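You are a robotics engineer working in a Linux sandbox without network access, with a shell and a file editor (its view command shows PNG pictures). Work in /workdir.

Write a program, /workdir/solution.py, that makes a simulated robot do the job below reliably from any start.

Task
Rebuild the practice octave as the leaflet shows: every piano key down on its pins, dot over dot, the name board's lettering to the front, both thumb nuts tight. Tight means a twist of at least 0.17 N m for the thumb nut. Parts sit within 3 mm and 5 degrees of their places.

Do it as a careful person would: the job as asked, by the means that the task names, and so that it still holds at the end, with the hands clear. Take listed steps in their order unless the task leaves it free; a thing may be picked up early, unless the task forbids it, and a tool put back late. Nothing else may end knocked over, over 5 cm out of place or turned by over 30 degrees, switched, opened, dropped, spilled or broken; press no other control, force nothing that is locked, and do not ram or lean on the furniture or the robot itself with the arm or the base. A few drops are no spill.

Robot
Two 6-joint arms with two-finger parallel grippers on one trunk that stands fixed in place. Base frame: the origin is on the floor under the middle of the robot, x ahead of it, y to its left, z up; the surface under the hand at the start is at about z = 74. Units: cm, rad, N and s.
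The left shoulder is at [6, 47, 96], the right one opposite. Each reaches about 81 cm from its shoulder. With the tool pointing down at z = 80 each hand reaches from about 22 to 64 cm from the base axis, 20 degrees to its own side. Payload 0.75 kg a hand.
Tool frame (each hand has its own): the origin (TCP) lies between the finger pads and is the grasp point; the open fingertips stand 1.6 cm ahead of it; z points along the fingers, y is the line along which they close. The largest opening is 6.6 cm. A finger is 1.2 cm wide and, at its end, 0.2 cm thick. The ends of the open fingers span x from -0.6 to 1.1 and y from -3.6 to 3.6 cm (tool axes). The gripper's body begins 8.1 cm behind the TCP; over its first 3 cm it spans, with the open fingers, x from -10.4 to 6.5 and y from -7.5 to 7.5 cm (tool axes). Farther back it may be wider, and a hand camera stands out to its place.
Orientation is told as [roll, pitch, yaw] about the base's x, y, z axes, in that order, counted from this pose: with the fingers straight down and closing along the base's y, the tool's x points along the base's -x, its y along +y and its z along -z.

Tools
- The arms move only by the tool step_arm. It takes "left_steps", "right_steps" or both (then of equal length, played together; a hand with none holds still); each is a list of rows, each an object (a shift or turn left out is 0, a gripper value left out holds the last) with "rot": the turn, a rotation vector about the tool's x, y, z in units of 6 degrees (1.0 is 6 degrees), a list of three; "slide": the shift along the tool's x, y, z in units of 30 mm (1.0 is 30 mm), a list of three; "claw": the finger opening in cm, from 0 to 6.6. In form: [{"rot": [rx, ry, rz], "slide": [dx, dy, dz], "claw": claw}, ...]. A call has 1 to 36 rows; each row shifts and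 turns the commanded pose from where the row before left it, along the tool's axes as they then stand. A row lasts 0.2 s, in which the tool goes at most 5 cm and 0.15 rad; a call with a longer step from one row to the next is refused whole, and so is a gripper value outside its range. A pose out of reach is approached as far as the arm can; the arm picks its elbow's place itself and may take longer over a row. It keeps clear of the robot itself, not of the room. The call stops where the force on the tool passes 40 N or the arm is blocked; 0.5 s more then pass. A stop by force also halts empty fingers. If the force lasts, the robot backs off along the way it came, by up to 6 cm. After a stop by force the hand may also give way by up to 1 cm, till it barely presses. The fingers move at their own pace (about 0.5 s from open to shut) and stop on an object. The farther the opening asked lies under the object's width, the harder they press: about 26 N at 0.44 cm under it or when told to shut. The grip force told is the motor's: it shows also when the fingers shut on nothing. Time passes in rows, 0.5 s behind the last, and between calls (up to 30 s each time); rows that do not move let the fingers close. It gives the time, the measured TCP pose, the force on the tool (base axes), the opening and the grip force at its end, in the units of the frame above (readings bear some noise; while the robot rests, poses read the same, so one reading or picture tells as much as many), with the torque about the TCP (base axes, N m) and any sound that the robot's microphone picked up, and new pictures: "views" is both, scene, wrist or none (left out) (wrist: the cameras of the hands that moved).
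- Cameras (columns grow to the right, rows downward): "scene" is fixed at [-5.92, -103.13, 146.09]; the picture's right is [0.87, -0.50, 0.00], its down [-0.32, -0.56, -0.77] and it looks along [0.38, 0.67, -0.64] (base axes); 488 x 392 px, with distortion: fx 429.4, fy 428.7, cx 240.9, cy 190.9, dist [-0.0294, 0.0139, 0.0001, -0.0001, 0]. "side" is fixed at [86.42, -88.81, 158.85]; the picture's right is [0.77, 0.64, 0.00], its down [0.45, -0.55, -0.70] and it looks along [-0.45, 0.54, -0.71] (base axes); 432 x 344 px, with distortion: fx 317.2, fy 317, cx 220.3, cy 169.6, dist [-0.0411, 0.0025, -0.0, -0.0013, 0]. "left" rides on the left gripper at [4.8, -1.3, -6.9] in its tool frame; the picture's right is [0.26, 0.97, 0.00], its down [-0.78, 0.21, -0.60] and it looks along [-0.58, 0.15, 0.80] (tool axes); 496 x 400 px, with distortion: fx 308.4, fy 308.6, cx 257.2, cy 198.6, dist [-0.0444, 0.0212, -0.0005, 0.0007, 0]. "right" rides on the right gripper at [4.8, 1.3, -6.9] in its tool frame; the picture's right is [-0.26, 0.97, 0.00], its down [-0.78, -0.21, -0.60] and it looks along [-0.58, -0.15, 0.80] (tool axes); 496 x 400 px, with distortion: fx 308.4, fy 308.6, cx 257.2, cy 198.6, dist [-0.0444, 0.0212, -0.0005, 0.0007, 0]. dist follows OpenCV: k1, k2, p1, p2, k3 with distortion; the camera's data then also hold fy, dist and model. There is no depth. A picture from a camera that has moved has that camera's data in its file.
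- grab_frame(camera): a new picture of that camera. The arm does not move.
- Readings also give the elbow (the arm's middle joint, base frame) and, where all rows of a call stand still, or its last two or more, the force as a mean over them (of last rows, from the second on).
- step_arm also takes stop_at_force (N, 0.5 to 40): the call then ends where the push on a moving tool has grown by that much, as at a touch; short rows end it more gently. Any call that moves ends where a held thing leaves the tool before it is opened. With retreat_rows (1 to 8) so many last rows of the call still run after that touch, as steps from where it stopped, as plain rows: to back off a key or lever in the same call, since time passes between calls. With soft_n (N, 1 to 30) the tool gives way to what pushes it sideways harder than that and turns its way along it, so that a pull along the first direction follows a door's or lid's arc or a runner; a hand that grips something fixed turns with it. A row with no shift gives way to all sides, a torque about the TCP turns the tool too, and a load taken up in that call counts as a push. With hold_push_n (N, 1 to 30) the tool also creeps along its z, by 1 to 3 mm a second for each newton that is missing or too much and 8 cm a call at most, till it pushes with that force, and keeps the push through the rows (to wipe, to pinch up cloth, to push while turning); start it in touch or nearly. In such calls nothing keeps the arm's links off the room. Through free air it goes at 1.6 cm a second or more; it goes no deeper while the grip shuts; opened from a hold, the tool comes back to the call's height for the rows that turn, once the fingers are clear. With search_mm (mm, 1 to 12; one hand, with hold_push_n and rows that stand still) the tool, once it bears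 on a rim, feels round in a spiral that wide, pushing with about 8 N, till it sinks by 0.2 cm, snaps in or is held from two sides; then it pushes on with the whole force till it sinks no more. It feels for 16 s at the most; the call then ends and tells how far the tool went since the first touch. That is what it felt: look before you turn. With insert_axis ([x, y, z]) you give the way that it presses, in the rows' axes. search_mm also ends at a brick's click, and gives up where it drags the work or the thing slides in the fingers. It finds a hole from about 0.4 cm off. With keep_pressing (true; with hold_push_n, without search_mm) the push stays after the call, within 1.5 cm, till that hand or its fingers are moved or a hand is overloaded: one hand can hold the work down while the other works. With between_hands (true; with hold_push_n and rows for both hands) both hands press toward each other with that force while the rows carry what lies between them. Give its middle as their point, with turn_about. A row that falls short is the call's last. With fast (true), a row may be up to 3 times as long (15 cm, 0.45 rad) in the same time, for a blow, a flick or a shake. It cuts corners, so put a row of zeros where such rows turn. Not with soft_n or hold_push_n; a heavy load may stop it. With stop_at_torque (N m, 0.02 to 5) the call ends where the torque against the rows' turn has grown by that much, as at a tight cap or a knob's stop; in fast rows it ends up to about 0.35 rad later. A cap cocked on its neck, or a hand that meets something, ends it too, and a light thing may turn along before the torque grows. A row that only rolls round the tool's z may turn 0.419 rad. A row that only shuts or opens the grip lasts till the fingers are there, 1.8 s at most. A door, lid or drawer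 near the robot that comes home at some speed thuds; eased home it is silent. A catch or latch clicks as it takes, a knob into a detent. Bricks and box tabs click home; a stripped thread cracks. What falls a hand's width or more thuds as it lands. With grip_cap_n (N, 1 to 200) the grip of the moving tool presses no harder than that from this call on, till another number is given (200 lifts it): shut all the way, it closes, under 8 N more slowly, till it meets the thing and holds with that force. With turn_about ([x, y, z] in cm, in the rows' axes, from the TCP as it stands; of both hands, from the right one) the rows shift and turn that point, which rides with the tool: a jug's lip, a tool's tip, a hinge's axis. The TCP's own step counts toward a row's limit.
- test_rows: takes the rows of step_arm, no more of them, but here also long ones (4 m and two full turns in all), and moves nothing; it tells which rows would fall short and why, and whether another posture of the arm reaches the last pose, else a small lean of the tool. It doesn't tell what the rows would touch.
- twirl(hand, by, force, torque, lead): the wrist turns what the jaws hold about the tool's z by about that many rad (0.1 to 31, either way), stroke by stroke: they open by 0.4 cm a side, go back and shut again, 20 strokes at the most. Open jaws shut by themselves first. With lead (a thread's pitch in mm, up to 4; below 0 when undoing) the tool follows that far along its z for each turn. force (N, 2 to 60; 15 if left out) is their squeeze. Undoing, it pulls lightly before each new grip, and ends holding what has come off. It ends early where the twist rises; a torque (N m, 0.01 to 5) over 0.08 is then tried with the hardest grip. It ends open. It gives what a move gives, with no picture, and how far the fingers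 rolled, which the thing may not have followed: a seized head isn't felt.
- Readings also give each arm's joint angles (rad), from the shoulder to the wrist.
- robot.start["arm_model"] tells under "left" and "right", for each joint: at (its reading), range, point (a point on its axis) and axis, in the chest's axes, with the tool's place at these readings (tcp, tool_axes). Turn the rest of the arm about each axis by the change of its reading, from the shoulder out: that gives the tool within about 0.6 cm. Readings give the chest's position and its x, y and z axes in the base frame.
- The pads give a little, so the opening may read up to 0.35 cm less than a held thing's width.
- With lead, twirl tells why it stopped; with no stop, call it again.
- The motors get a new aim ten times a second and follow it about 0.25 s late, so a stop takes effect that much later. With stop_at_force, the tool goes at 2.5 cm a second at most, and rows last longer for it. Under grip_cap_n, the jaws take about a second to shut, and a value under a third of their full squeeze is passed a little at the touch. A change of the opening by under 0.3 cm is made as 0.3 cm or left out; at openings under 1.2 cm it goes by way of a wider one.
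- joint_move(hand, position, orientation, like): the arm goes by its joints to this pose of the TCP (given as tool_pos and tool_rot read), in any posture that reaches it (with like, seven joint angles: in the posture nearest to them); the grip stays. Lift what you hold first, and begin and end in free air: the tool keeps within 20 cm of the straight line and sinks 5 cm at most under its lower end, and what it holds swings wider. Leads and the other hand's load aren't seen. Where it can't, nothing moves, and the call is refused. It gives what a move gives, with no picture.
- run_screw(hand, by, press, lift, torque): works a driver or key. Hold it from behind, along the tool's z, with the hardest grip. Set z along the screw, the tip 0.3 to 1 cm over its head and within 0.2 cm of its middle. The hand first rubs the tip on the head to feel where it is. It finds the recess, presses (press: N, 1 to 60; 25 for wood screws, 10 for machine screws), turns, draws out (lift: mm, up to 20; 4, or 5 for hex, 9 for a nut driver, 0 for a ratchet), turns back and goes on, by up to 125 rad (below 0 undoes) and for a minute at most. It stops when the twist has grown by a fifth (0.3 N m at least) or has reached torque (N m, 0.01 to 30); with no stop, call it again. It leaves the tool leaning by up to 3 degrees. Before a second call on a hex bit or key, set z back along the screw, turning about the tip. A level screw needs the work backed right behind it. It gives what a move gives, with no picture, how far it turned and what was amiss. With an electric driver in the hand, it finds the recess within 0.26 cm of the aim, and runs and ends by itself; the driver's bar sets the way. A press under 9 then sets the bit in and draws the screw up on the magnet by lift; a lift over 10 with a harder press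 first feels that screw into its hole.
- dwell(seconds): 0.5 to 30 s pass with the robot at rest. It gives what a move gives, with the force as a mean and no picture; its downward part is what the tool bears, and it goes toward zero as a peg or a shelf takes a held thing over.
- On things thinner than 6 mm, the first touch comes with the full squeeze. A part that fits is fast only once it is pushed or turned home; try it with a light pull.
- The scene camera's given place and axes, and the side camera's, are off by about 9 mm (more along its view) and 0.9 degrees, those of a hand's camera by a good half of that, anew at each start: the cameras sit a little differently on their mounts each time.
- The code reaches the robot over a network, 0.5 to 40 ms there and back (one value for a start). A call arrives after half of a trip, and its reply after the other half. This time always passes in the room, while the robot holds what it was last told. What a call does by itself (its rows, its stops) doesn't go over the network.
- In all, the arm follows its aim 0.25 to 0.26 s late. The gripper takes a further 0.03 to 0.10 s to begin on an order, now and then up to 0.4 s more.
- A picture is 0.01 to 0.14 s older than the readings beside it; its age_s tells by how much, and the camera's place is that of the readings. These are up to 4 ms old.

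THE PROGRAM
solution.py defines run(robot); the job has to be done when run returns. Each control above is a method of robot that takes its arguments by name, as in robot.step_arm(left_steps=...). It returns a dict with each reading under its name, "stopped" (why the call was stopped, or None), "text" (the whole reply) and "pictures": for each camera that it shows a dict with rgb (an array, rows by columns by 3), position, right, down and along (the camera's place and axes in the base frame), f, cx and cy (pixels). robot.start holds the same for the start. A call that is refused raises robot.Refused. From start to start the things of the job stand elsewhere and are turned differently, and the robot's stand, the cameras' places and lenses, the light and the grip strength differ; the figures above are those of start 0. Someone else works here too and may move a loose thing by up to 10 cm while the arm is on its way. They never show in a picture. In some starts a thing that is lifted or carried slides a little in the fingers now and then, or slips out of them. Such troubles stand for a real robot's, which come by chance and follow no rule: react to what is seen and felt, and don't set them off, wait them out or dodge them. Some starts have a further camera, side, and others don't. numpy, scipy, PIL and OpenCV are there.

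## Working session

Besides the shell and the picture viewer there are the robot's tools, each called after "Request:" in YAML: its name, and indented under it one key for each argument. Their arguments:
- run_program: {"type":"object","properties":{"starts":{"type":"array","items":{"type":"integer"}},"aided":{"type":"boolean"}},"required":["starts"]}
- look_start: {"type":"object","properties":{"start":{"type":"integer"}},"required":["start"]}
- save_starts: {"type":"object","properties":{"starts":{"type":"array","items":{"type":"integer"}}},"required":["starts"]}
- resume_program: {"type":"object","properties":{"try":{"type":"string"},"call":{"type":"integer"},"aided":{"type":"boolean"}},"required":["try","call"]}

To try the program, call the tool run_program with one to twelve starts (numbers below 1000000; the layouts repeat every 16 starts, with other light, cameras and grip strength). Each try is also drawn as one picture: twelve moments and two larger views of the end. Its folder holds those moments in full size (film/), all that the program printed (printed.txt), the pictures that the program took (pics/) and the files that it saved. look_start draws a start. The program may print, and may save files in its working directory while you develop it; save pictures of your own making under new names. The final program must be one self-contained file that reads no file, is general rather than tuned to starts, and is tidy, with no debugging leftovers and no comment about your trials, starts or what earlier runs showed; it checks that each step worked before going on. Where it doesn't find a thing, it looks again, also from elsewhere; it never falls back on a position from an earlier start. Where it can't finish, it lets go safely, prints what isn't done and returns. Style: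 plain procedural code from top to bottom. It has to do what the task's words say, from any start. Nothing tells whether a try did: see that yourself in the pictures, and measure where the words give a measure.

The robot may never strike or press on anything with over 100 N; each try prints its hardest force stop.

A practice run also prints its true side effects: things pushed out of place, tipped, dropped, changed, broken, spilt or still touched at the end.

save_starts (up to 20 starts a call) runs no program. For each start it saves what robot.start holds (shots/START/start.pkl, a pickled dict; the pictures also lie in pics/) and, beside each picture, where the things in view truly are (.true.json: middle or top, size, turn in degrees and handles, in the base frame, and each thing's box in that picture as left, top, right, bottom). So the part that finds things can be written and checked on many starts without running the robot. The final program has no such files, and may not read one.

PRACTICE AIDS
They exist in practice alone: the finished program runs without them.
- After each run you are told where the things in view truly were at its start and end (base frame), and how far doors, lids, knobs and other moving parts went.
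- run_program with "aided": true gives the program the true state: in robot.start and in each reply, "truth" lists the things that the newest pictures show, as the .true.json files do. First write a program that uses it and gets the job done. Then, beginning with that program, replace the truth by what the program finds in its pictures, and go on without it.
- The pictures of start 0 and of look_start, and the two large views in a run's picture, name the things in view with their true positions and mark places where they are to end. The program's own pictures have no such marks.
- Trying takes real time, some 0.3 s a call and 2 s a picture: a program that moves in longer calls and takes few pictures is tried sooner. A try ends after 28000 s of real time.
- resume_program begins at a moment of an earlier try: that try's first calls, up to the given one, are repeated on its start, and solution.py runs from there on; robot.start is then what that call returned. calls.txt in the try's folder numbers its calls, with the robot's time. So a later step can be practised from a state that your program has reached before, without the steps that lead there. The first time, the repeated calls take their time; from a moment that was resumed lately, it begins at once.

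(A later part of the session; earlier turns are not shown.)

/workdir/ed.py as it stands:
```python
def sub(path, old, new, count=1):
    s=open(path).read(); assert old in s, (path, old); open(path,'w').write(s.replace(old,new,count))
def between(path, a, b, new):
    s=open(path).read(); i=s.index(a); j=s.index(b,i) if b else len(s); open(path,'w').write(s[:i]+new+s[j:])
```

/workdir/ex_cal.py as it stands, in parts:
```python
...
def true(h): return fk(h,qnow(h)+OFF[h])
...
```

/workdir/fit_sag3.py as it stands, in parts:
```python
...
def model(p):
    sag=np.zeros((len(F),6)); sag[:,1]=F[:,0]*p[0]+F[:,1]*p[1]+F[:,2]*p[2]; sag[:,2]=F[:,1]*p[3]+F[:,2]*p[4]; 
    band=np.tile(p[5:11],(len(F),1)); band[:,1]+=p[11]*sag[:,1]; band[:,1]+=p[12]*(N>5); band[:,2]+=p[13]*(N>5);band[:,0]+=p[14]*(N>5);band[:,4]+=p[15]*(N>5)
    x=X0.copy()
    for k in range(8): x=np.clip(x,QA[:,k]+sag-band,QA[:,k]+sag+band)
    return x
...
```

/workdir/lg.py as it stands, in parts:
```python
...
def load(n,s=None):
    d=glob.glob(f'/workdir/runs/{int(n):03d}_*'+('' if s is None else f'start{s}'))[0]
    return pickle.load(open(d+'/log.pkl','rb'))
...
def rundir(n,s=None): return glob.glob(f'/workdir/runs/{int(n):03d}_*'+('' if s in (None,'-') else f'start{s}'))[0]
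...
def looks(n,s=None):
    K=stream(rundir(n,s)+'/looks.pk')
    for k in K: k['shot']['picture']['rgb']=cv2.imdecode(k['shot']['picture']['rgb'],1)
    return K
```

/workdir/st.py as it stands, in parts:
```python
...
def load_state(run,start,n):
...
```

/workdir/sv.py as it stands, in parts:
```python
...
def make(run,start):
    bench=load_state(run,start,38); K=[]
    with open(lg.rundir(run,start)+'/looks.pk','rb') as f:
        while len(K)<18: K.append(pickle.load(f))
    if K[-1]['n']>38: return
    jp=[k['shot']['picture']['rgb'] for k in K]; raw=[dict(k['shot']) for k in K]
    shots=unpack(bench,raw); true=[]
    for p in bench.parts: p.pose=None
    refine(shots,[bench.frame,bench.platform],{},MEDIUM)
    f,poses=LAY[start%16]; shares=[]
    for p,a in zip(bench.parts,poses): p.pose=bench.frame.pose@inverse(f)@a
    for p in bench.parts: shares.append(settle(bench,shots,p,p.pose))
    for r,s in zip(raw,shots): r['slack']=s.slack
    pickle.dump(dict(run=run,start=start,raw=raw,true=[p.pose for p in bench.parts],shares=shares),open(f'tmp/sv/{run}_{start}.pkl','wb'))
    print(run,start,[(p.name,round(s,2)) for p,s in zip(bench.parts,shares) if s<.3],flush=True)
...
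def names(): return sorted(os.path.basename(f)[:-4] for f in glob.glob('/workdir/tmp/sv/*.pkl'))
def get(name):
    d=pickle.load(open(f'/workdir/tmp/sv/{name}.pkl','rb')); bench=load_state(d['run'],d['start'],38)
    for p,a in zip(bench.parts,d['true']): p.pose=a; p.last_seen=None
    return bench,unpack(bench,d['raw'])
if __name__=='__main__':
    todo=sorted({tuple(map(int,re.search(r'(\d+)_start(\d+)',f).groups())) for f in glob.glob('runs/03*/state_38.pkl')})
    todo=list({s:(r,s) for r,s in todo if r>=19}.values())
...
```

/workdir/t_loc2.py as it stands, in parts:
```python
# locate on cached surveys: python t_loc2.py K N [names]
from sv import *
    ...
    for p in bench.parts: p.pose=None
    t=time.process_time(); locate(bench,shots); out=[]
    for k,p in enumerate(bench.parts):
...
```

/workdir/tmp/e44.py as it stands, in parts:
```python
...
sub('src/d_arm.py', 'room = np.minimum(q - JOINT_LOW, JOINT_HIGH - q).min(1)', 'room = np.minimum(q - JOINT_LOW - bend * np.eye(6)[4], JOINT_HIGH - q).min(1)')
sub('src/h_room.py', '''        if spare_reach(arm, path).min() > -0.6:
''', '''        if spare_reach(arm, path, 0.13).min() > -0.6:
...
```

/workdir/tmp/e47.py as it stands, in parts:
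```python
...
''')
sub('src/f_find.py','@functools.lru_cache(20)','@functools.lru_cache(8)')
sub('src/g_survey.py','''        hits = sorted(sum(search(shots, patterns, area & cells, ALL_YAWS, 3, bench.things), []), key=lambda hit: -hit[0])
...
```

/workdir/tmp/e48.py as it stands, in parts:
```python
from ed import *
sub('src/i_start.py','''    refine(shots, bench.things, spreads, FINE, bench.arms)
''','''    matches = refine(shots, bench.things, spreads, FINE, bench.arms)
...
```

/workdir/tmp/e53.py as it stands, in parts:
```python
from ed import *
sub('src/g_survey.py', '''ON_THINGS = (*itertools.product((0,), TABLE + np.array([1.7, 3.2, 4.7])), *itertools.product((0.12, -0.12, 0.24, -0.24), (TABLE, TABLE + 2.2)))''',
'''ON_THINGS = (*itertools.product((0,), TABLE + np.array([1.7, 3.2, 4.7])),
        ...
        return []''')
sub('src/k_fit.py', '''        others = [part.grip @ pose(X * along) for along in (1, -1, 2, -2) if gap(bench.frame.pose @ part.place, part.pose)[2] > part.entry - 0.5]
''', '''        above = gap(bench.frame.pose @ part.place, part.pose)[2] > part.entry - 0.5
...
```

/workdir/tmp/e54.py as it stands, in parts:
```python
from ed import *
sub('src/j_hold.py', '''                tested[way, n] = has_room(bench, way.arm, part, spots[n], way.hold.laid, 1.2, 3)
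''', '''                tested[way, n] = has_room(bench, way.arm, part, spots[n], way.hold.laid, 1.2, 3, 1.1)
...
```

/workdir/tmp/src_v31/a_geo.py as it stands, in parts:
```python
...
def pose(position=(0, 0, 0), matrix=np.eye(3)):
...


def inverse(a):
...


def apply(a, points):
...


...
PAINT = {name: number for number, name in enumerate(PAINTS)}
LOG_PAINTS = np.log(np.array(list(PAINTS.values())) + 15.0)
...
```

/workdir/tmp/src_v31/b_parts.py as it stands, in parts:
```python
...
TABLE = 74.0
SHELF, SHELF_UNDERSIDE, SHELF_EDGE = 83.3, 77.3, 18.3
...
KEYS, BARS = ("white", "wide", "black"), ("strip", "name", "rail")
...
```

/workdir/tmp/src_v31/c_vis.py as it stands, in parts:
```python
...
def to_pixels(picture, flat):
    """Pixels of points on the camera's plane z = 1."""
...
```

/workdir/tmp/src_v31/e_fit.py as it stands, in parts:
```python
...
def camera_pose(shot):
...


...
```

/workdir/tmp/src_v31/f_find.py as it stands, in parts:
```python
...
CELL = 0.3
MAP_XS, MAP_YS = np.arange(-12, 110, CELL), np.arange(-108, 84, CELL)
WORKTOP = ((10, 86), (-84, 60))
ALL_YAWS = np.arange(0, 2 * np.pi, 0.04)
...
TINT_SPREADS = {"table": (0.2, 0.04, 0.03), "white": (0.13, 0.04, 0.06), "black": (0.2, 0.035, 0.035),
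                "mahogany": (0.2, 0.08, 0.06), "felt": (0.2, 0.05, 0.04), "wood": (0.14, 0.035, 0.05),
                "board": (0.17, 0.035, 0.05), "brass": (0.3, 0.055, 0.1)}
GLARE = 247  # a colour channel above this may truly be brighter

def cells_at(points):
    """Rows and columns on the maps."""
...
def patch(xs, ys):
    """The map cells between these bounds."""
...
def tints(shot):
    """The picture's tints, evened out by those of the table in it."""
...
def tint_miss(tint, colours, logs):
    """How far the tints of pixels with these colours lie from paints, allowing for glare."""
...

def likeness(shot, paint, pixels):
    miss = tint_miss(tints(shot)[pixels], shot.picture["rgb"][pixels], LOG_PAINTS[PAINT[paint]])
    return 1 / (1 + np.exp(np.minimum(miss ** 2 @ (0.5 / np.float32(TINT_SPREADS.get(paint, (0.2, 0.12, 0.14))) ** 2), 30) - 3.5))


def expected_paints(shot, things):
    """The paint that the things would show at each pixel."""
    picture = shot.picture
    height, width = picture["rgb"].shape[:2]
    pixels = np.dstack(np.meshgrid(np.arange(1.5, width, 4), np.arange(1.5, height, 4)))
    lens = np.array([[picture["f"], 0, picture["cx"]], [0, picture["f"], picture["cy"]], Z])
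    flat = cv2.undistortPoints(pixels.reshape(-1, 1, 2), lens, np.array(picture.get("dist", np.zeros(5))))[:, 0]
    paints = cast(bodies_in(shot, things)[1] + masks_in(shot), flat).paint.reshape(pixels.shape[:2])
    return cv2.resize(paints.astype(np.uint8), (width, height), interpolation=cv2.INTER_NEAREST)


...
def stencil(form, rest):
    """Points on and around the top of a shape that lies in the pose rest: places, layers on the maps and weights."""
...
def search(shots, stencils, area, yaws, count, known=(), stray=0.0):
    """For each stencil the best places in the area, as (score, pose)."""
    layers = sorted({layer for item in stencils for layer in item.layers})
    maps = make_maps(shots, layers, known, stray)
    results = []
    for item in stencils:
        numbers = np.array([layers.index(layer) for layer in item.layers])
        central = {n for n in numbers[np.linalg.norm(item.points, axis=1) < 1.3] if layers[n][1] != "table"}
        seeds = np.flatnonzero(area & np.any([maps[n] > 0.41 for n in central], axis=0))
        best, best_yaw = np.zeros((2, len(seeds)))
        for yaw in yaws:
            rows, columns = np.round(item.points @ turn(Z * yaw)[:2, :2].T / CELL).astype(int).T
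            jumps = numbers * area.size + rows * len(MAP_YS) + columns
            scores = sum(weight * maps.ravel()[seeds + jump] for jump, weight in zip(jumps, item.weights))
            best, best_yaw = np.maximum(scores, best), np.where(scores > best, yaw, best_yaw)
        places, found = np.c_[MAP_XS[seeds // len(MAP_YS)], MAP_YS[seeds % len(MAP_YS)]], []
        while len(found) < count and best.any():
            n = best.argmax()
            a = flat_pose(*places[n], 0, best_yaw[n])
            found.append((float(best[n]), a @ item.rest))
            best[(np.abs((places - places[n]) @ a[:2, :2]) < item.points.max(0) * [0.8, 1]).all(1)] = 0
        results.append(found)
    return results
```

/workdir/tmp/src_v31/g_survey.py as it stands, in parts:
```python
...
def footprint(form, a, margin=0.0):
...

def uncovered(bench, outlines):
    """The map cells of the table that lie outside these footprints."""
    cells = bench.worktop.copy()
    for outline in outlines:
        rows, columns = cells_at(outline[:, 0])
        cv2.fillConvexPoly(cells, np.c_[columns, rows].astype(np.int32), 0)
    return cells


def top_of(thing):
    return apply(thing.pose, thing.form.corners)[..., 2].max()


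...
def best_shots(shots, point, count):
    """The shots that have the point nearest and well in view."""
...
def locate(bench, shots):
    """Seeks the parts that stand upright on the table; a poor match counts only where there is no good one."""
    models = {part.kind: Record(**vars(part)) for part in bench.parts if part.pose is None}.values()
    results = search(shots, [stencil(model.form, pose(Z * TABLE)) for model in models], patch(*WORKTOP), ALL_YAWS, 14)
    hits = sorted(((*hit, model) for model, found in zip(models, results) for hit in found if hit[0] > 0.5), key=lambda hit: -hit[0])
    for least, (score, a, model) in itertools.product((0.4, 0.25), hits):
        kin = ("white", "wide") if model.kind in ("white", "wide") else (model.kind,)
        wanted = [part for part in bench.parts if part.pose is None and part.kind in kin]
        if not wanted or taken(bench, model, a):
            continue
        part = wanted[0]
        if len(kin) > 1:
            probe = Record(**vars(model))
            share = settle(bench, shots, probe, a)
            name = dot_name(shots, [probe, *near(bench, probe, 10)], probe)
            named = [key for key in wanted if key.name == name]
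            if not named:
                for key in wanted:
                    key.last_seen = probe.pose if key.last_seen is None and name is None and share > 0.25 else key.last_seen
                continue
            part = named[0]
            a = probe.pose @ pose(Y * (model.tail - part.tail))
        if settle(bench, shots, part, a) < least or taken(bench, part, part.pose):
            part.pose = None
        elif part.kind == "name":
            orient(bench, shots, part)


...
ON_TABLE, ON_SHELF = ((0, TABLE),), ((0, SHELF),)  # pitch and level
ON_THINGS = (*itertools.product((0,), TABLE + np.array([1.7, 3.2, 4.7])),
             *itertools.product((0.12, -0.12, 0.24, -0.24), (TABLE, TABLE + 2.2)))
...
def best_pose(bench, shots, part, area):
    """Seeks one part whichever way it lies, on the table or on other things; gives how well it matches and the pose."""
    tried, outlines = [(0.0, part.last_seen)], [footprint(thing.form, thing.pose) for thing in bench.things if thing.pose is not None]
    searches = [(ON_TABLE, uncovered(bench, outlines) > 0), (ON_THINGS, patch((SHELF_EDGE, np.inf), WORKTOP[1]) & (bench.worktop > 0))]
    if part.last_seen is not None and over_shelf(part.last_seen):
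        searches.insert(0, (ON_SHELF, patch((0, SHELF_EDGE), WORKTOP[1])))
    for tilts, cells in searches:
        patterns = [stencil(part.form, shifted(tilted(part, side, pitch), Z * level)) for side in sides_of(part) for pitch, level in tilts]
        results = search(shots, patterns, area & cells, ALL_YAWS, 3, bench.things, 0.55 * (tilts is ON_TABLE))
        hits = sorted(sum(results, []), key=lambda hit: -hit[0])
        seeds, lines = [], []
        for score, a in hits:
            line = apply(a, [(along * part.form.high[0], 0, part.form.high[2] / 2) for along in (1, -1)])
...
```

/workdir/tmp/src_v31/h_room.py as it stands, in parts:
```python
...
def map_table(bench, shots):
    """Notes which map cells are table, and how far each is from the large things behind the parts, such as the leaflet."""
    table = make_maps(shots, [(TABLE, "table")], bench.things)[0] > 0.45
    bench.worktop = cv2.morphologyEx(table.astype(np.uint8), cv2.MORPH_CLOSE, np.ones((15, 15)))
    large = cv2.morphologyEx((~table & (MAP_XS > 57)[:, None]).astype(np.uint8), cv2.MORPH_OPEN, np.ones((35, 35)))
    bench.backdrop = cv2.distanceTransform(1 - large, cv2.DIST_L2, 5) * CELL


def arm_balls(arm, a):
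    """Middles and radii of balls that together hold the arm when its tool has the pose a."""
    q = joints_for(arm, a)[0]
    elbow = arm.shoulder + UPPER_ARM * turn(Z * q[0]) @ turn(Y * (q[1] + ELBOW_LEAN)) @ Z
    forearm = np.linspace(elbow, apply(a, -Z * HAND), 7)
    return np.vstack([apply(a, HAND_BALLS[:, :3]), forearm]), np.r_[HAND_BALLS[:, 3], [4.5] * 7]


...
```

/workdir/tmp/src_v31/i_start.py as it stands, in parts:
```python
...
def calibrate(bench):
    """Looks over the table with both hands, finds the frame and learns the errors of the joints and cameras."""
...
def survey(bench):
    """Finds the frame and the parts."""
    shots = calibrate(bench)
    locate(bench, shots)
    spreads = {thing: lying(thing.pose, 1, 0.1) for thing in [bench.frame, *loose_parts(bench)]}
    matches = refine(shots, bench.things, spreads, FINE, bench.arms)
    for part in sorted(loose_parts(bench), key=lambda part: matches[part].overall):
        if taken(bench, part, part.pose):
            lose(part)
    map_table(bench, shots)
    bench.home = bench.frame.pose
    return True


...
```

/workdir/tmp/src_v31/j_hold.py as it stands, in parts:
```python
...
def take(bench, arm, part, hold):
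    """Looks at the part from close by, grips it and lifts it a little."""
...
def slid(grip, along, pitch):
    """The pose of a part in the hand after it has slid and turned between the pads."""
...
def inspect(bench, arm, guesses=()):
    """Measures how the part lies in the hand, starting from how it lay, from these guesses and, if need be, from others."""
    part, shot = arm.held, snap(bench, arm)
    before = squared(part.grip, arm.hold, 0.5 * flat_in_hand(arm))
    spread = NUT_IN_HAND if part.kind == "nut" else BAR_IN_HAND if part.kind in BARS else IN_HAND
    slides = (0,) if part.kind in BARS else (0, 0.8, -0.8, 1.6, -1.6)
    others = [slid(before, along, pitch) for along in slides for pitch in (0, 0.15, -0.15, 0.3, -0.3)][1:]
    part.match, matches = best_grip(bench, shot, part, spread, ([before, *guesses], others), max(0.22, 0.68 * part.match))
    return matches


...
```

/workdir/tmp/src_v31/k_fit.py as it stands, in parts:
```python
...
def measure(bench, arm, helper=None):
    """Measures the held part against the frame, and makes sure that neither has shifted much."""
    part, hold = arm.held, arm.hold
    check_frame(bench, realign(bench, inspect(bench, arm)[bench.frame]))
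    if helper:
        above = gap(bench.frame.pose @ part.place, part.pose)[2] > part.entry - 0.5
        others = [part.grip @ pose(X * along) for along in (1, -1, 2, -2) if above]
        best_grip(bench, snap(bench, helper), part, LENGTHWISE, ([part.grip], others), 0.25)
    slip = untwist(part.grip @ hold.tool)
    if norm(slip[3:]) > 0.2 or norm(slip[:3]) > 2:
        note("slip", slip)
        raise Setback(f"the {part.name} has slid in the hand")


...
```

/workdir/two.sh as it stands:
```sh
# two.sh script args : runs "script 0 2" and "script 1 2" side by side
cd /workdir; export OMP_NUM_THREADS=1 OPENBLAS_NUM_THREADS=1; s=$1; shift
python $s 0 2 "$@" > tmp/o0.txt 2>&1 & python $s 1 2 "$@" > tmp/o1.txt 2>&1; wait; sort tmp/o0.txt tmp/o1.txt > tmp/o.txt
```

```bash
cd /workdir && python - <<'EOF'
import re
s=open('sv.py').read()
s=s.replace("""    bench=load_state(run,start,38); K=[]
    with open(lg.rundir(run,start)+'/looks.pk','rb') as f:
        while len(K)<18: K.append(pickle.load(f))
    if K[-1]['n']>38: return
""","""    N=38 if run<30 else 44
    bench=load_state(run,start,N); K=[]
    with open(lg.rundir(run,start)+'/looks.pk','rb') as f:
        while len(K)<(18 if N==38 else 21): K.append(pickle.load(f))
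    if K[-1]['n']>N: return
""").replace("bench=load_state(d['run'],d['start'],38)","bench=load_state(d['run'],d['start'],38 if d['run']<30 else 44)").replace("runs/03*/state_38.pkl","runs/03*/state_44.pkl")
open('sv.py','w').write(s)
EOF
time bash two.sh sv.py; cat tmp/o.txt | cut -c1-160; ls tmp/sv | wc -l
```

```text
30 120 []
30 121 []
30 122 []
30 123 []
30 124 []
30 125 []
30 126 []
30 127 []
30 128 []
30 130 []
31 131 []
31 132 []
31 133 []
31 134 []
31 135 []
31 136 []
31 137 []
31 138 []
31 139 []
31 141 []
84
real	0m34.875s
user	1m6.052s
sys	0m0.626s
```

```bash
cd /workdir && cp -r src tmp/src_v31b && cat > tmp/e55.py <<'EOF'
from ed import *
sub('src/g_survey.py','''def top_of(thing):''','''def inland(bench):
    """The map cells that lie well inside the table's edges, since those look much like a dark bar."""
    outline = max(cv2.findContours(bench.worktop, cv2.RETR_EXTERNAL, cv2.CHAIN_APPROX_SIMPLE)[0], key=cv2.contourArea)
    return cv2.erode(cv2.fillConvexPoly(0 * bench.worktop, cv2.convexHull(outline), 1), np.ones((19, 19))) > 0


def top_of(thing):''')
sub('src/g_survey.py','''    results = search(shots, [stencil(model.form, pose(Z * TABLE)) for model in models], patch(*WORKTOP), ALL_YAWS, 14)
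''','''    patterns = [stencil(model.form, pose(Z * TABLE)) for model in models]
    results = search(shots, patterns, patch(*WORKTOP) & inland(bench), ALL_YAWS, 14, bench.things)
''')
sub('src/g_survey.py','''    searches = [(ON_TABLE, uncovered(bench, outlines) > 0), (ON_THINGS, patch((SHELF_EDGE, np.inf), WORKTOP[1]) & (bench.worktop > 0))]
''','''    free, inner = uncovered(bench, outlines) > 0, inland(bench)
    searches = [(ON_TABLE, free & inner), (ON_TABLE, free & ~inner), (ON_THINGS, patch((SHELF_EDGE, np.inf), WORKTOP[1]) & (bench.worktop > 0))]
''')
sub('src/i_start.py','''    shots = calibrate(bench)
    locate(bench, shots)
''','''    shots = calibrate(bench)
    map_table(bench, shots)
    locate(bench, shots)
''')
sub('t_loc2.py','t=time.process_time(); locate','t=time.process_time(); map_table(bench,shots); locate')
EOF
python - < tmp/e55.py && cat dev.py | head -20 && cat > tmp/t1.py <<'EOF'
from sv import *
ims=[]
for name in ['31_136','19_32','22_79','28_101','29_114','30_125']:
    bench,shots=get(name); true=[p.pose for p in bench.parts]
    for p in bench.parts: p.pose=None
    map_table(bench,shots)
    im=np.dstack([bench.worktop*100,inland(bench)*100,0*bench.worktop]).astype(np.uint8)
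    for a in true:
        r,c=cells_at(a[:3,3]); cv2.circle(im,(int(c),int(r)),3,(255,255,255),-1)
    ims.append(im[::-1,::-1].copy())
cv2.imwrite('tmp/a.png',np.vstack([np.hstack(ims[i:i+2]) for i in (0,2,4)]))
EOF
python - < tmp/t1.py
```

```text
import sys,os,pickle,glob,time
import __main__
for f in sorted(glob.glob('/workdir/src/*.py')): exec(compile(open(f).read(),f,'exec'))
from show import mont
from lg import load,bgr,survey_log
np.set_printoptions(precision=3,suppress=True,linewidth=170)
def campose(p): 
    return pose(p['position'],Rotation.from_matrix(np.array([p['right'],p['down'],p['along']]).T).as_matrix())
def overlay(pic,bodies,sought=None,scale=2,rot=True,masks=(),spacing=2.5,crop=None,up=np.array([0,0,-1.])):
    im=cv2.resize(bgr(pic,False),None,fx=scale,fy=scale,interpolation=cv2.INTER_CUBIC)
    s=find_edges(pic,bodies,range(len(bodies)) if sought is None else sought,3,up,spacing,masks)
    if len(s.flat):
        r,w=assign(s,np.zeros(len(s.flat)),1.0)
        c,rr=to_pixels(pic,s.flat)
        for a,b,ww in zip(c,rr,w): cv2.circle(im,(int((a+.5)*scale*16-8),int((b+.5)*scale*16-8)),10,(255,255,0) if ww>0.4 else (255,0,255),-1,cv2.LINE_AA,4)
    if crop: im=im[crop[1]*scale:crop[3]*scale,crop[0]*scale:crop[2]*scale]
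    return cv2.rotate(im,cv2.ROTATE_180) if rot else im
Record.__module__='dev'

def shot_overlay(shot,things,scale=2,**k):
```

View /workdir/tmp/a.png

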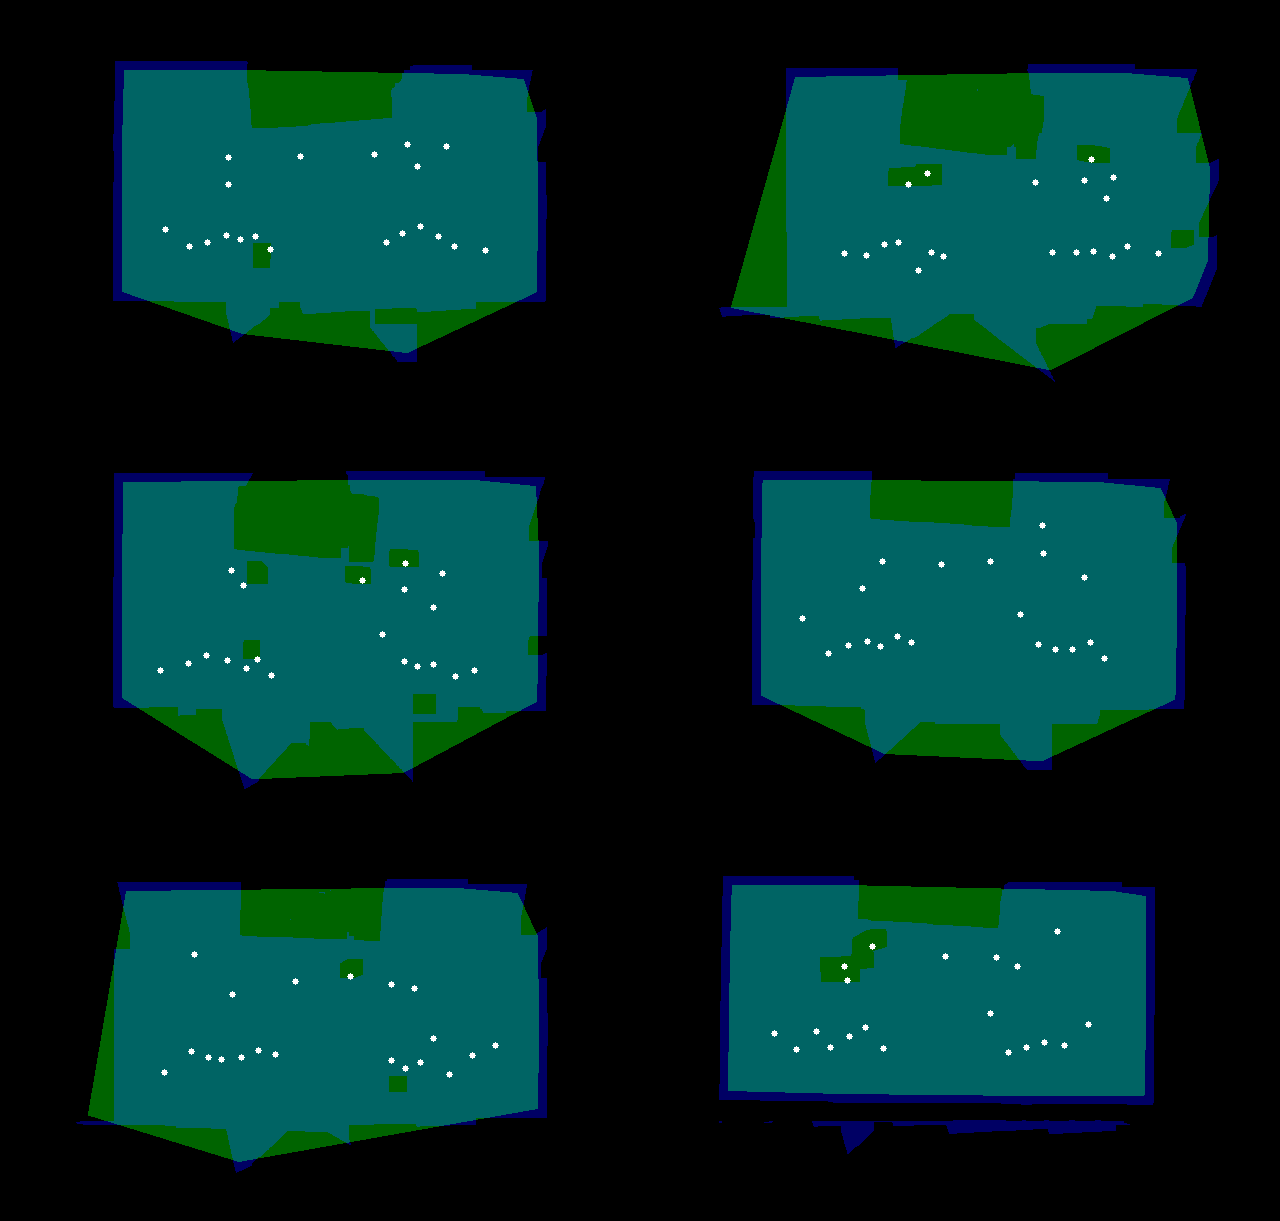

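```bash
cd /workdir && cat > tmp/e56.py <<'EOF'
from ed import *
between('src/g_survey.py','def inland(bench):','def top_of','''def inland(bench):
    """The map cells that lie well inside the table's edges, since those look much like a dark bar."""
    outlines = cv2.findContours(bench.worktop * (MAP_XS > SHELF_EDGE)[:, None], cv2.RETR_EXTERNAL, cv2.CHAIN_APPROX_SIMPLE)[0]
    whole = cv2.fillConvexPoly(0 * bench.worktop, cv2.convexHull(max(outlines, key=cv2.contourArea)), 1)
    return cv2.erode(whole, np.ones((31, 31))) > 0


''')
sub('src/h_room.py','''    bench.worktop = cv2.morphologyEx(table.astype(np.uint8), cv2.MORPH_CLOSE, np.ones((15, 15)))
''','''    bench.worktop = ndimage.binary_fill_holes(ndimage.binary_closing(table, np.ones((15, 15)))).astype(np.uint8)
''')
EOF
python - < tmp/e56.py; sed -n 1,30p src/a_geo.py
```

```text
"""Rebuilds the practice octave with both arms and their hand cameras.

The hands look over the table and fit models of the frame and the parts to the edges in their pictures, which also
tells the errors of the joints and cameras. Then each part, in the leaflet's order, is looked at again, gripped,
measured in the hand, lowered onto its pins and checked in its place. The thumb nuts are turned down till the wrist
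feels them tight. After a setback the hands are freed, what has gone missing is sought, and the step is tried anew.
Lengths are in cm and angles in rad; the job itself is at the end of the file.
"""
import functools
import itertools

import cv2
import numpy as np
from scipy.spatial import ConvexHull
from scipy.spatial.transform import Rotation


class Record:
    def __init__(self, **fields):
        self.__dict__.update(fields)


class Setback(Exception):
    """A step did not work out."""


# ---------------------------------------------------------------- poses (4 x 4, cm)

X, Y, Z = np.eye(3)
DOWN = np.diag([-1.0, 1.0, -1.0])
```

```bash
cd /workdir && python - <<'EOF'
from ed import *
sub('src/a_geo.py','from scipy.spatial import ConvexHull','from scipy.ndimage import binary_closing, binary_fill_holes\nfrom scipy.spatial import ConvexHull')
sub('src/h_room.py','ndimage.binary_fill_holes(ndimage.binary_closing(','binary_fill_holes(binary_closing(')
EOF
cat > tmp/t2.py <<'EOF'
from sv import *
# rank and score of the true hit in locate's search, for the dark parts
for name in names()[int(sys.argv[1])::int(sys.argv[2])]:
    bench,shots=get(name); true=[p.pose for p in bench.parts]
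    for p in bench.parts: p.pose=None
    map_table(bench,shots)
    models=[bench.parts[k] for k in (8,13,15,16)]
    res=search(shots,[stencil(m.form,pose(Z*TABLE)) for m in models],patch(*WORKTOP)&inland(bench),ALL_YAWS,14,bench.things)
    out=[]
    for m,found in zip(models,res):
        for p,a in zip(bench.parts,true):
            if p.kind==m.kind:
                r=[(i,s) for i,(s,b) in enumerate(found) if abs((inverse(a)@b)[1,3])<1 and abs((inverse(a)@b)[0,3])<4 and abs(a[:3,0]@b[:3,0])>.99]
                out.append((m.kind,*(r[0] if r else (99,0))))
    print(name,' '.join(f'{k}:{i}:{s:.2f}' for k,i,s in out),flush=True)
EOF
cp tmp/t2.py t_rank.py; time bash two.sh t_rank.py; cp tmp/o.txt tmp/rank0.txt; cat > tmp/rs.py <<'EOF'
import sys,numpy as np,collections
for f in sys.argv[1:]:
    D=collections.defaultdict(list)
    for l in open(f):
        w=l.split()
        for x in w[1:]:
            k,i,s=x.split(':'); D[k].append((int(i),float(s),w[0]))
    for k,v in D.items():
        s=np.array([x[1] for x in v]); r=np.array([x[0] for x in v])
        print(f,k,'score pct',np.percentile(s,[1,5,25,50]).round(2),'rank pct',np.percentile(r,[50,90,97,100]),'low',[(n,i,sc) for i,sc,n in v if sc<.58][:6])
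EOF
python tmp/rs.py tmp/rank0.txt; grep 31_136 tmp/rank0.txt
```

```text
tmp/rank0.txt black score pct [0.74 0.77 0.81 0.85] rank pct [2. 4. 4. 4.] low []
tmp/rank0.txt cheek score pct [0.38 0.72 0.78 0.81] rank pct [ 0.5  1.   2.  99. ] low [('28_101', 99, 0.0), ('29_114', 11, 0.56), ('30_125', 99, 0.0)]
tmp/rank0.txt strip score pct [0.62 0.65 0.75 0.81] rank pct [0.   0.   1.51 3.  ] low []
tmp/rank0.txt name score pct [0.58 0.66 0.73 0.78] rank pct [0. 0. 0. 0.] low [('31_136', 0, 0.57)]
31_136 black:1:0.86 black:0:0.87 black:4:0.77 black:2:0.86 black:3:0.85 cheek:0:0.80 cheek:1:0.78 strip:0:0.66 name:0:0.57
real	3m14.942s
user	6m21.988s
sys	0m1.151s
```

```bash
cd /workdir && cat > tmp/t3.py <<'EOF'
from sv import *
ims=[]
for name in ['28_101','30_125','29_114']:
    bench,shots=get(name)
    for k in (13,14):
        p=bench.parts[k]
        for s in best_shots(shots,p.pose[:3,3],2):
            c=apply(inverse(camera_pose(s)),apply(p.pose,(0,0,2))); u,v=to_pixels(s.picture,c[:2]/c[2])
            im=cv2.getRectSubPix(s.picture['rgb'][...,::-1].copy(),(200,160),(float(u),float(v)))
            im=cv2.resize(cv2.rotate(im,cv2.ROTATE_180),None,fx=1.5,fy=1.5); cv2.putText(im,f'{name} {k} {p.pose[:2,3].round()}',(3,15),0,.5,(0,255,255),1); ims.append(im)
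cv2.imwrite('tmp/a.png',np.vstack([np.hstack(ims[i:i+4]) for i in (0,4,8)]))
EOF
python - < tmp/t3.py; grep -E "28_101|30_125|29_114" tmp/rank0.txt
```

```text
28_101 black:4:0.76 black:0:0.92 black:1:0.84 black:3:0.78 black:2:0.80 cheek:0:0.79 cheek:99:0.00 strip:3:0.60 name:0:0.76
29_114 black:2:0.87 black:1:0.87 black:3:0.87 black:4:0.80 black:0:0.89 cheek:11:0.56 cheek:0:0.74 strip:1:0.67 name:0:0.73
30_125 black:4:0.79 black:0:0.85 black:3:0.79 black:1:0.82 black:2:0.81 cheek:0:0.77 cheek:99:0.00 strip:2:0.65 name:0:0.65
```

View /workdir/tmp/a.png

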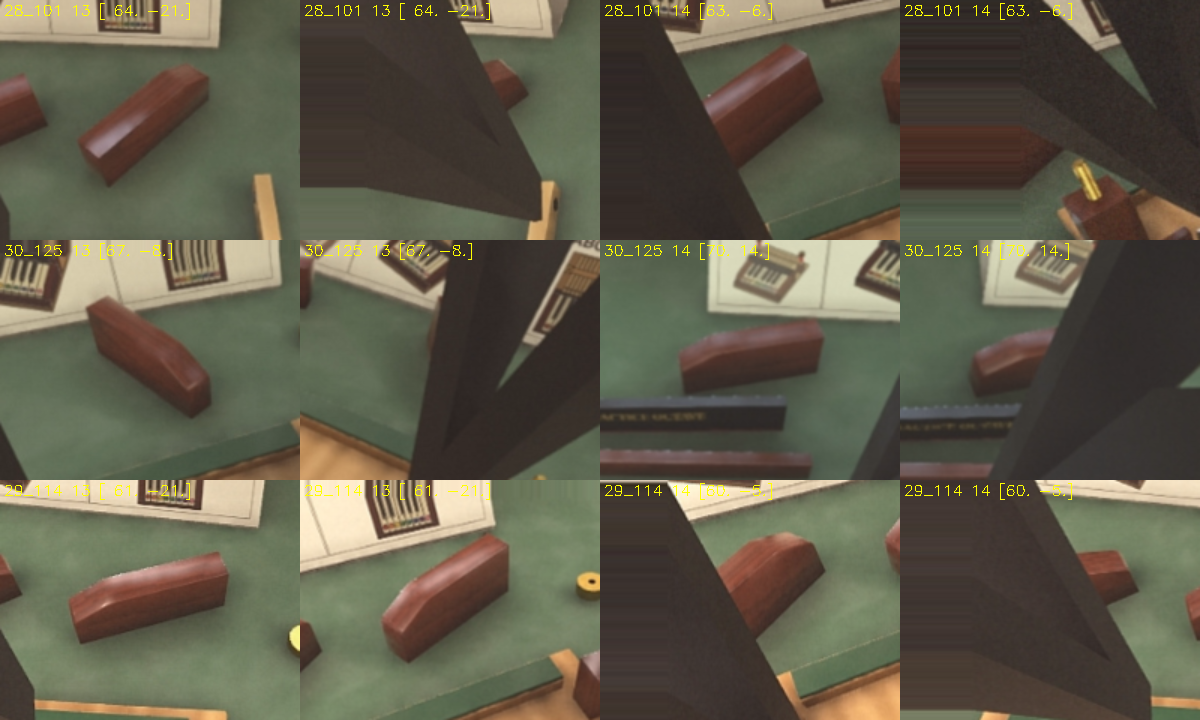

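```bash
cd /workdir && cp src/f_find.py tmp/f_find_nogloss.py && cat > tmp/e57.py <<'EOF'
from ed import *
sub('src/f_find.py','''GLARE = 247''','''GLOSS = {"black": (0.4, -0.03, -0.09), "mahogany": (0.3, -0.12, -0.17)}  # how a tint shifts where the lacquer mirrors the light
GLARE = 247''')
between('src/f_find.py','def likeness(shot','def expected_paints','''def likeness(shot, paint, pixels):
    spread = np.float32(TINT_SPREADS.get(paint, (0.2, 0.12, 0.14)))
    miss = tint_miss(tints(shot)[pixels], shot.picture["rgb"][pixels], LOG_PAINTS[PAINT[paint]]) / spread
    if paint in GLOSS:
        gloss = np.float32(GLOSS[paint]) / spread
        miss -= np.clip(miss @ gloss / (gloss @ gloss), 0, 1)[..., None] * gloss
    return 1 / (1 + np.exp(np.minimum(miss ** 2 @ np.full(3, 0.25, np.float32), 30) - 3.5))


''')
EOF
python - < tmp/e57.py; time bash two.sh t_rank.py; cp tmp/o.txt tmp/rank1.txt; python tmp/rs.py tmp/rank1.txt; grep 31_136 tmp/rank1.txt
```

```text
tmp/rank1.txt black score pct [0.86 0.88 0.9  0.92] rank pct [2. 4. 4. 4.] low []
tmp/rank1.txt cheek score pct [0.8  0.81 0.84 0.85] rank pct [ 1.  4.  7. 99.] low [('30_125', 99, 0.0)]
tmp/rank1.txt strip score pct [0.78 0.79 0.85 0.91] rank pct [0. 2. 3. 3.] low []
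tmp/rank1.txt name score pct [0.73 0.77 0.82 0.83] rank pct [0.   0.7  4.51 5.  ] low []
31_136 black:1:0.92 black:2:0.92 black:4:0.89 black:0:0.93 black:3:0.90 cheek:0:0.91 cheek:1:0.89 strip:0:0.90 name:0:0.81
real	5m44.247s
user	11m18.522s
sys	0m1.046s
```

```bash
cd /workdir && sed -i 's/"black": (0.4, -0.03, -0.09), "mahogany": (0.3, -0.12, -0.17)/"black": (0.2, -0.015, -0.045), "mahogany": (0.1, -0.04, -0.06)/' src/f_find.py && time bash two.sh t_rank.py; cp tmp/o.txt tmp/rank2.txt; python tmp/rs.py tmp/rank2.txt; grep 31_136 tmp/rank2.txt
```

```text
tmp/rank2.txt black score pct [0.86 0.88 0.9  0.92] rank pct [2. 4. 4. 4.] low []
tmp/rank2.txt cheek score pct [0.79 0.81 0.83 0.84] rank pct [ 1.  3.  6. 12.] low []
tmp/rank2.txt strip score pct [0.78 0.79 0.85 0.9 ] rank pct [0.  2.7 3.  3. ] low []
tmp/rank2.txt name score pct [0.72 0.77 0.82 0.83] rank pct [0.  0.7 5.  6. ] low []
31_136 black:1:0.92 black:2:0.92 black:4:0.89 black:0:0.93 black:3:0.90 cheek:0:0.89 cheek:1:0.86 strip:0:0.88 name:0:0.79
real	5m12.710s
user	10m13.690s
sys	0m0.823s
```

```bash
cd /workdir && (bash two.sh t_loc2.py; cp tmp/o.txt tmp/loc_gloss.txt; cp src/f_find.py tmp/f_find_gloss.py; echo done) > tmp/bg.txt 2>&1; cat tmp/bg.txt
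```

```text
Still running in the background as job /tmp/bash_jobs.1000/3290a0949939 (pid 17259).
```

```bash
cd /workdir && cat > tmp/e58.py <<'EOF'
from ed import *
sub('src/j_hold.py','''    """Measures how the part lies in the hand, starting from how it lay, from these guesses and, if need be, from others."""
''','''    """Measures how the part lies in the hand, starting from how it lay, from these guesses and, if need be, from others.

    The tilt of a bar is left to the other hand's camera, since edges beside it are easily taken for its own.
    """
''')
sub('src/j_hold.py','''    slides = (0,) if part.kind in BARS else (0, 0.8, -0.8, 1.6, -1.6)
''','''    slides = () if part.kind in BARS else (0, 0.8, -0.8, 1.6, -1.6)
''')
sub('src/k_fit.py','''        others = [part.grip @ pose(X * along) for along in (1, -1, 2, -2) if above]
''','''        others = [slid(part.grip, *way) for way in ((1, 0), (-1, 0), (2, 0), (-2, 0), (0, 0.12), (0, -0.12)) if above]
''')
EOF
python - < tmp/e58.py; grep -n "def make_parts" -A32 src/b_parts.py
```

```text
180:def make_parts():
181-    """The parts in the leaflet's order."""
182-    across = np.pi / 2
183-    parts = [make_part(colour + " key", "wide" if colour == "pink" else "white", white_key_solids(colour),
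184-                       flat_pose(13.0, y, KEY_BED, 0), WHITE_KEYS[colour]) for colour, y in zip(WHITE_KEYS, WHITE_YS)]
185-    for left, key in zip(parts, parts[1:]):
186-        key.swing = 0.01 * (left.tail - key.tail > -0.3)
187-    parts += [make_part("black key", "black", black_key_solids(), flat_pose(15.35, y, KEY_BED, 0)) for y in BLACK_YS]
188-    parts += [make_part("cheek block", "cheek", cheek_solids(), flat_pose(6.0, y, BOARD, 0)) for y in (SIDE_Y, -SIDE_Y)]
189-    parts += [make_part("front strip", "strip", bar_solids(23.85, 1.1, 2.2, "mahogany"), flat_pose(-0.8, 0, BOARD, across)),
190-              make_part("name board", "name", name_board_solids(), flat_pose(13.2, 0, BOARD + 3.2, across)),
191-              make_part("rail", "rail", rail_solids(), flat_pose(STUD_X, 0, STUD_FOOT, across))]
192-    parts += [make_part("thumb nut", "nut", nut_solids(), flat_pose(STUD_X, y, STUD_FOOT + 1.2, 0)) for y in (SIDE_Y, -SIDE_Y)]
193-    return parts
```

```bash
cd /workdir && sed -E "s/(, )?'name board:(10|9\.9)[.0-9]*'//" tmp/loc_gloss.txt | grep -v "\[\] " | cut -c1-150; awk '{s+=$NF} END{print NR, s/NR}' tmp/loc_gloss.txt tmp/loc_base.txt; grep -c "name board:10" tmp/loc_gloss.txt; grep "name board:10" tmp/loc_gloss.txt | awk '{print $3}' | sort -n | uniq -c | tr '\n' ' '; grep -v "name board:10" tmp/loc_gloss.txt | awk '{print $3}' | sort -n | uniq -c | tr '\n' ' '
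```

```text
19_32 L 0 ['purple key:None', 'thumb nut:None', 'thumb nut:None'] 22
19_34 L 2 [, 'thumb nut:None', 'thumb nut:None'] 21
19_36 L 4 ['thumb nut:None'] 18
19_37 L 5 ['thumb nut:None'] 18
20_40 L 8 [, 'thumb nut:None'] 19
20_41 L 9 ['thumb nut:None'] 18
20_44 L 12 ['orange key:None'] 25
20_45 L 13 ['thumb nut:None', 'thumb nut:None'] 23
21_53 L 5 ['thumb nut:None'] 19
21_56 L 8 [, 'thumb nut:None'] 17
21_59 L 11 ['thumb nut:None'] 17
22_72 L 8 [, 'thumb nut:None'] 18
22_75 L 11 ['thumb nut:None'] 18
22_77 L 13 ['thumb nut:None'] 23
22_78 L 14 ['thumb nut:None', 'thumb nut:None'] 19
24_80 L 0 ['green key:None', 'purple key:None'] 22
24_84 L 4 ['thumb nut:None'] 16
24_85 L 5 ['thumb nut:None', 'thumb nut:None'] 17
24_86 L 6 ['thumb nut:None'] 16
27_91 L 11 ['thumb nut:None'] 18
27_92 L 12 ['green key:None'] 22
27_95 L 15 ['green key:None'] 22
27_96 L 0 ['purple key:None'] 25
28_101 L 5 ['thumb nut:None', 'thumb nut:None'] 19
28_103 L 7 ['thumb nut:None'] 19
28_110 L 14 ['thumb nut:None'] 20
29_107 L 11 ['thumb nut:None'] 19
29_108 L 12 ['green key:None', 'teal key:None'] 36
29_114 L 2 ['pink key:None', 'thumb nut:None', 'thumb nut:None'] 25
29_116 L 4 ['thumb nut:None'] 20
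29_117 L 5 ['thumb nut:None'] 19
30_120 L 8 [, 'thumb nut:None'] 19
30_125 L 13 ['thumb nut:None', 'thumb nut:None'] 26
30_128 L 0 ['purple key:None'] 21
31_131 L 3 [, 'thumb nut:None'] 22
31_132 L 4 ['thumb nut:None'] 18
31_133 L 5 ['pink key:None', 'thumb nut:None'] 20
31_136 L 8 [, 'thumb nut:None', 'thumb nut:None'] 20
148 20.5676
26
      5 0       5 2       5 3       7 8       4 12       6 1       4 4       6 5       5 6       5 7       6 9       6 10       6 11       5 13       5 14       4 15 
```

```bash
cd /workdir && cat > tmp/t4.py <<'EOF'
from sv import *
for name in ['19_36','31_136']:
    bench,shots=get(name); true=[p.pose for p in bench.parts]
    for p in bench.parts: p.pose=None
    map_table(bench,shots)
    m=bench.parts[18]
    print(name,[a[:2,3].round(1) for a in true[18:]],[inland(bench)[cells_at(a[:3,3])] for a in true[18:]])
    for known in ((),bench.things):
        res=search(shots,[stencil(m.form,pose(Z*TABLE))],patch(*WORKTOP)&inland(bench),ALL_YAWS,14,known)[0]
        print([(round(s,2),*a[:2,3].round().tolist()) for s,a in res])
EOF
python - < tmp/t4.py
```

```text
19_36 [array([ 59.6, -33.8]), array([ 66.8, -18.9])] [np.True_, np.True_]
[(0.94, 60.0, -34.0), (0.86, 55.0, -26.0), (0.85, 55.0, -47.0), (0.82, 67.0, -19.0), (0.8, 47.0, -32.0), (0.78, 55.0, -44.0), (0.78, 55.0, -42.0), (0.77, 55.0, -40.0), (0.77, 55.0, -28.0), (0.77, 55.0, -36.0), (0.76, 55.0, -38.0), (0.76, 55.0, -30.0), (0.76, 55.0, -33.0), (0.75, 26.0, 6.0)]
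[(0.94, 60.0, -34.0), (0.93, 37.0, 5.0), (0.93, 41.0, -5.0), (0.93, 41.0, -3.0), (0.93, 41.0, -8.0), (0.93, 46.0, 4.0), (0.93, 49.0, -8.0), (0.93, 46.0, -11.0), (0.93, 49.0, -5.0), (0.93, 41.0, -1.0), (0.93, 37.0, -17.0), (0.93, 49.0, -3.0), (0.93, 46.0, -13.0), (0.93, 49.0, -11.0)]
31_136 [array([ 60. , -41.3]), array([ 66.8, -38.2])] [np.True_, np.True_]
[(0.92, 60.0, -41.0), (0.91, 67.0, -38.0), (0.85, 56.0, -48.0), (0.85, 77.0, -52.0), (0.8, 54.0, -42.0), (0.8, 61.0, -49.0), (0.79, 58.0, -49.0), (0.79, 63.0, -50.0), (0.79, 65.0, -50.0), (0.79, 68.0, -50.0), (0.79, 53.0, -26.0), (0.79, 75.0, -52.0), (0.78, 67.0, -50.0), (0.78, 71.0, -51.0)]
[(0.93, 41.0, -14.0), (0.93, 41.0, -13.0), (0.93, 37.0, -26.0), (0.93, 41.0, -18.0), (0.93, 41.0, -11.0), (0.93, 37.0, -4.0), (0.93, 41.0, -21.0), (0.93, 29.0, -4.0), (0.93, 50.0, -18.0), (0.93, 29.0, -26.0), (0.93, 44.0, -13.0), (0.92, 38.0, -24.0), (0.92, 50.0, -14.0), (0.92, 50.0, -12.0)]
```

```bash
cd /workdir && cat > tmp/e59.py <<'EOF'
from ed import *
sub('src/a_geo.py','from scipy.ndimage import binary_closing, binary_fill_holes\n','')
between('src/g_survey.py','def uncovered(','def top_of','''def uncovered(area, outlines):
    """The map cells of the area that lie outside these footprints."""
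    cells = area.astype(np.uint8)
    for outline in outlines:
        rows, columns = cells_at(outline[:, 0])
        cv2.fillConvexPoly(cells, np.c_[columns, rows].astype(np.int32), 0)
    return cells


def footprints(things):
    return [footprint(thing.form, thing.pose) for thing in things if thing.pose is not None]


def inland(bench):
    """The map cells that lie well inside the table's edges, since those look much like a dark bar."""
    outlines = cv2.findContours(bench.worktop * (MAP_XS > SHELF_EDGE)[:, None], cv2.RETR_EXTERNAL, cv2.CHAIN_APPROX_SIMPLE)[0]
    whole = cv2.fillConvexPoly(0 * bench.worktop, cv2.convexHull(max(outlines, key=cv2.contourArea)), 1)
    return cv2.erode(whole, np.ones((31, 31))) > 0


''')
sub('src/g_survey.py','''    patterns = [stencil(model.form, pose(Z * TABLE)) for model in models]
    results = search(shots, patterns, patch(*WORKTOP) & inland(bench), ALL_YAWS, 14, bench.things)
''','''    area = uncovered(patch(*WORKTOP) & inland(bench), footprints(bench.things))
    results = search(shots, [stencil(model.form, pose(Z * TABLE)) for model in models], area, ALL_YAWS, 14, bench.things)
''')
between('src/g_survey.py','    tried, outlines = [(0.0, part.last_seen)]','    if part.last_seen is not None and over_shelf','''    tried, free, inner = [(0.0, part.last_seen)], uncovered(bench.worktop, footprints(bench.things)), inland(bench)
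    searches = [(ON_TABLE, free & inner), (ON_TABLE, free & ~inner), (ON_THINGS, bench.worktop & (MAP_XS > SHELF_EDGE)[:, None])]
''')
sub('src/j_hold.py','uncovered(bench, outlines)','uncovered(bench.worktop, outlines)')
between('src/h_room.py','    bench.worktop = binary','\n\ndef arm_balls','''    large = cv2.morphologyEx((~table & (MAP_XS > 57)[:, None]).astype(np.uint8), cv2.MORPH_OPEN, np.ones((35, 35)))
    bench.backdrop = cv2.distanceTransform(1 - large, cv2.DIST_L2, 5) * CELL
    bench.worktop = cv2.morphologyEx(table.astype(np.uint8), cv2.MORPH_CLOSE, np.ones((15, 15)))
    bench.worktop |= inland(bench) & (1 - large)
''')
EOF
python - < tmp/e59.py; grep -n "uncovered" src/*.py *.py | grep -v "^solution"; (bash two.sh t_loc2.py; cp tmp/o.txt tmp/loc_gloss.txt;  echo done) > tmp/bg.txt 2>&1; cat tmp/bg.txt
```

```text
src/g_survey.py:46:def uncovered(area, outlines):
src/g_survey.py:173:    area = uncovered(patch(*WORKTOP) & inland(bench), footprints(bench.things))
src/g_survey.py:291:    tried, free, inner = [(0.0, part.last_seen)], uncovered(bench.worktop, footprints(bench.things)), inland(bench)
src/j_hold.py:81:    room = cv2.distanceTransform(uncovered(bench.worktop, outlines), cv2.DIST_L2, 5) * CELL
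Still running in the background as job /tmp/bash_jobs.1000/65f63ec17e5f (pid 17545).
```

```bash
cd /workdir && sed -E "s/'name board:(10|9\.9)[.0-9]*'//" tmp/loc_gloss.txt | grep -v "\[\] " | cut -c1-150; awk '{s+=$NF} END{print NR, s/NR}' tmp/loc_gloss.txt; python - <<'EOF'
from ed import *
sub('src/f_find.py','weight * maps.ravel()[seeds + jump] for','weight * maps.take(seeds + jump, mode="clip") for')
EOF
```

```text
19_32 L 0 ['purple key:None', ] 25
20_44 L 12 ['orange key:None', ] 27
24_80 L 0 ['green key:None', 'purple key:None', ] 27
27_92 L 12 ['green key:None', ] 31
27_95 L 15 ['green key:None'] 26
27_96 L 0 ['purple key:None', ] 32
29_108 L 12 ['green key:None', 'teal key:None', ] 36
29_114 L 2 ['pink key:None', ] 31
29_116 L 4 ['thumb nut:None'] 19
30_128 L 0 ['purple key:None', ] 28
31_133 L 5 ['pink key:None'] 35
84 20.2857
```

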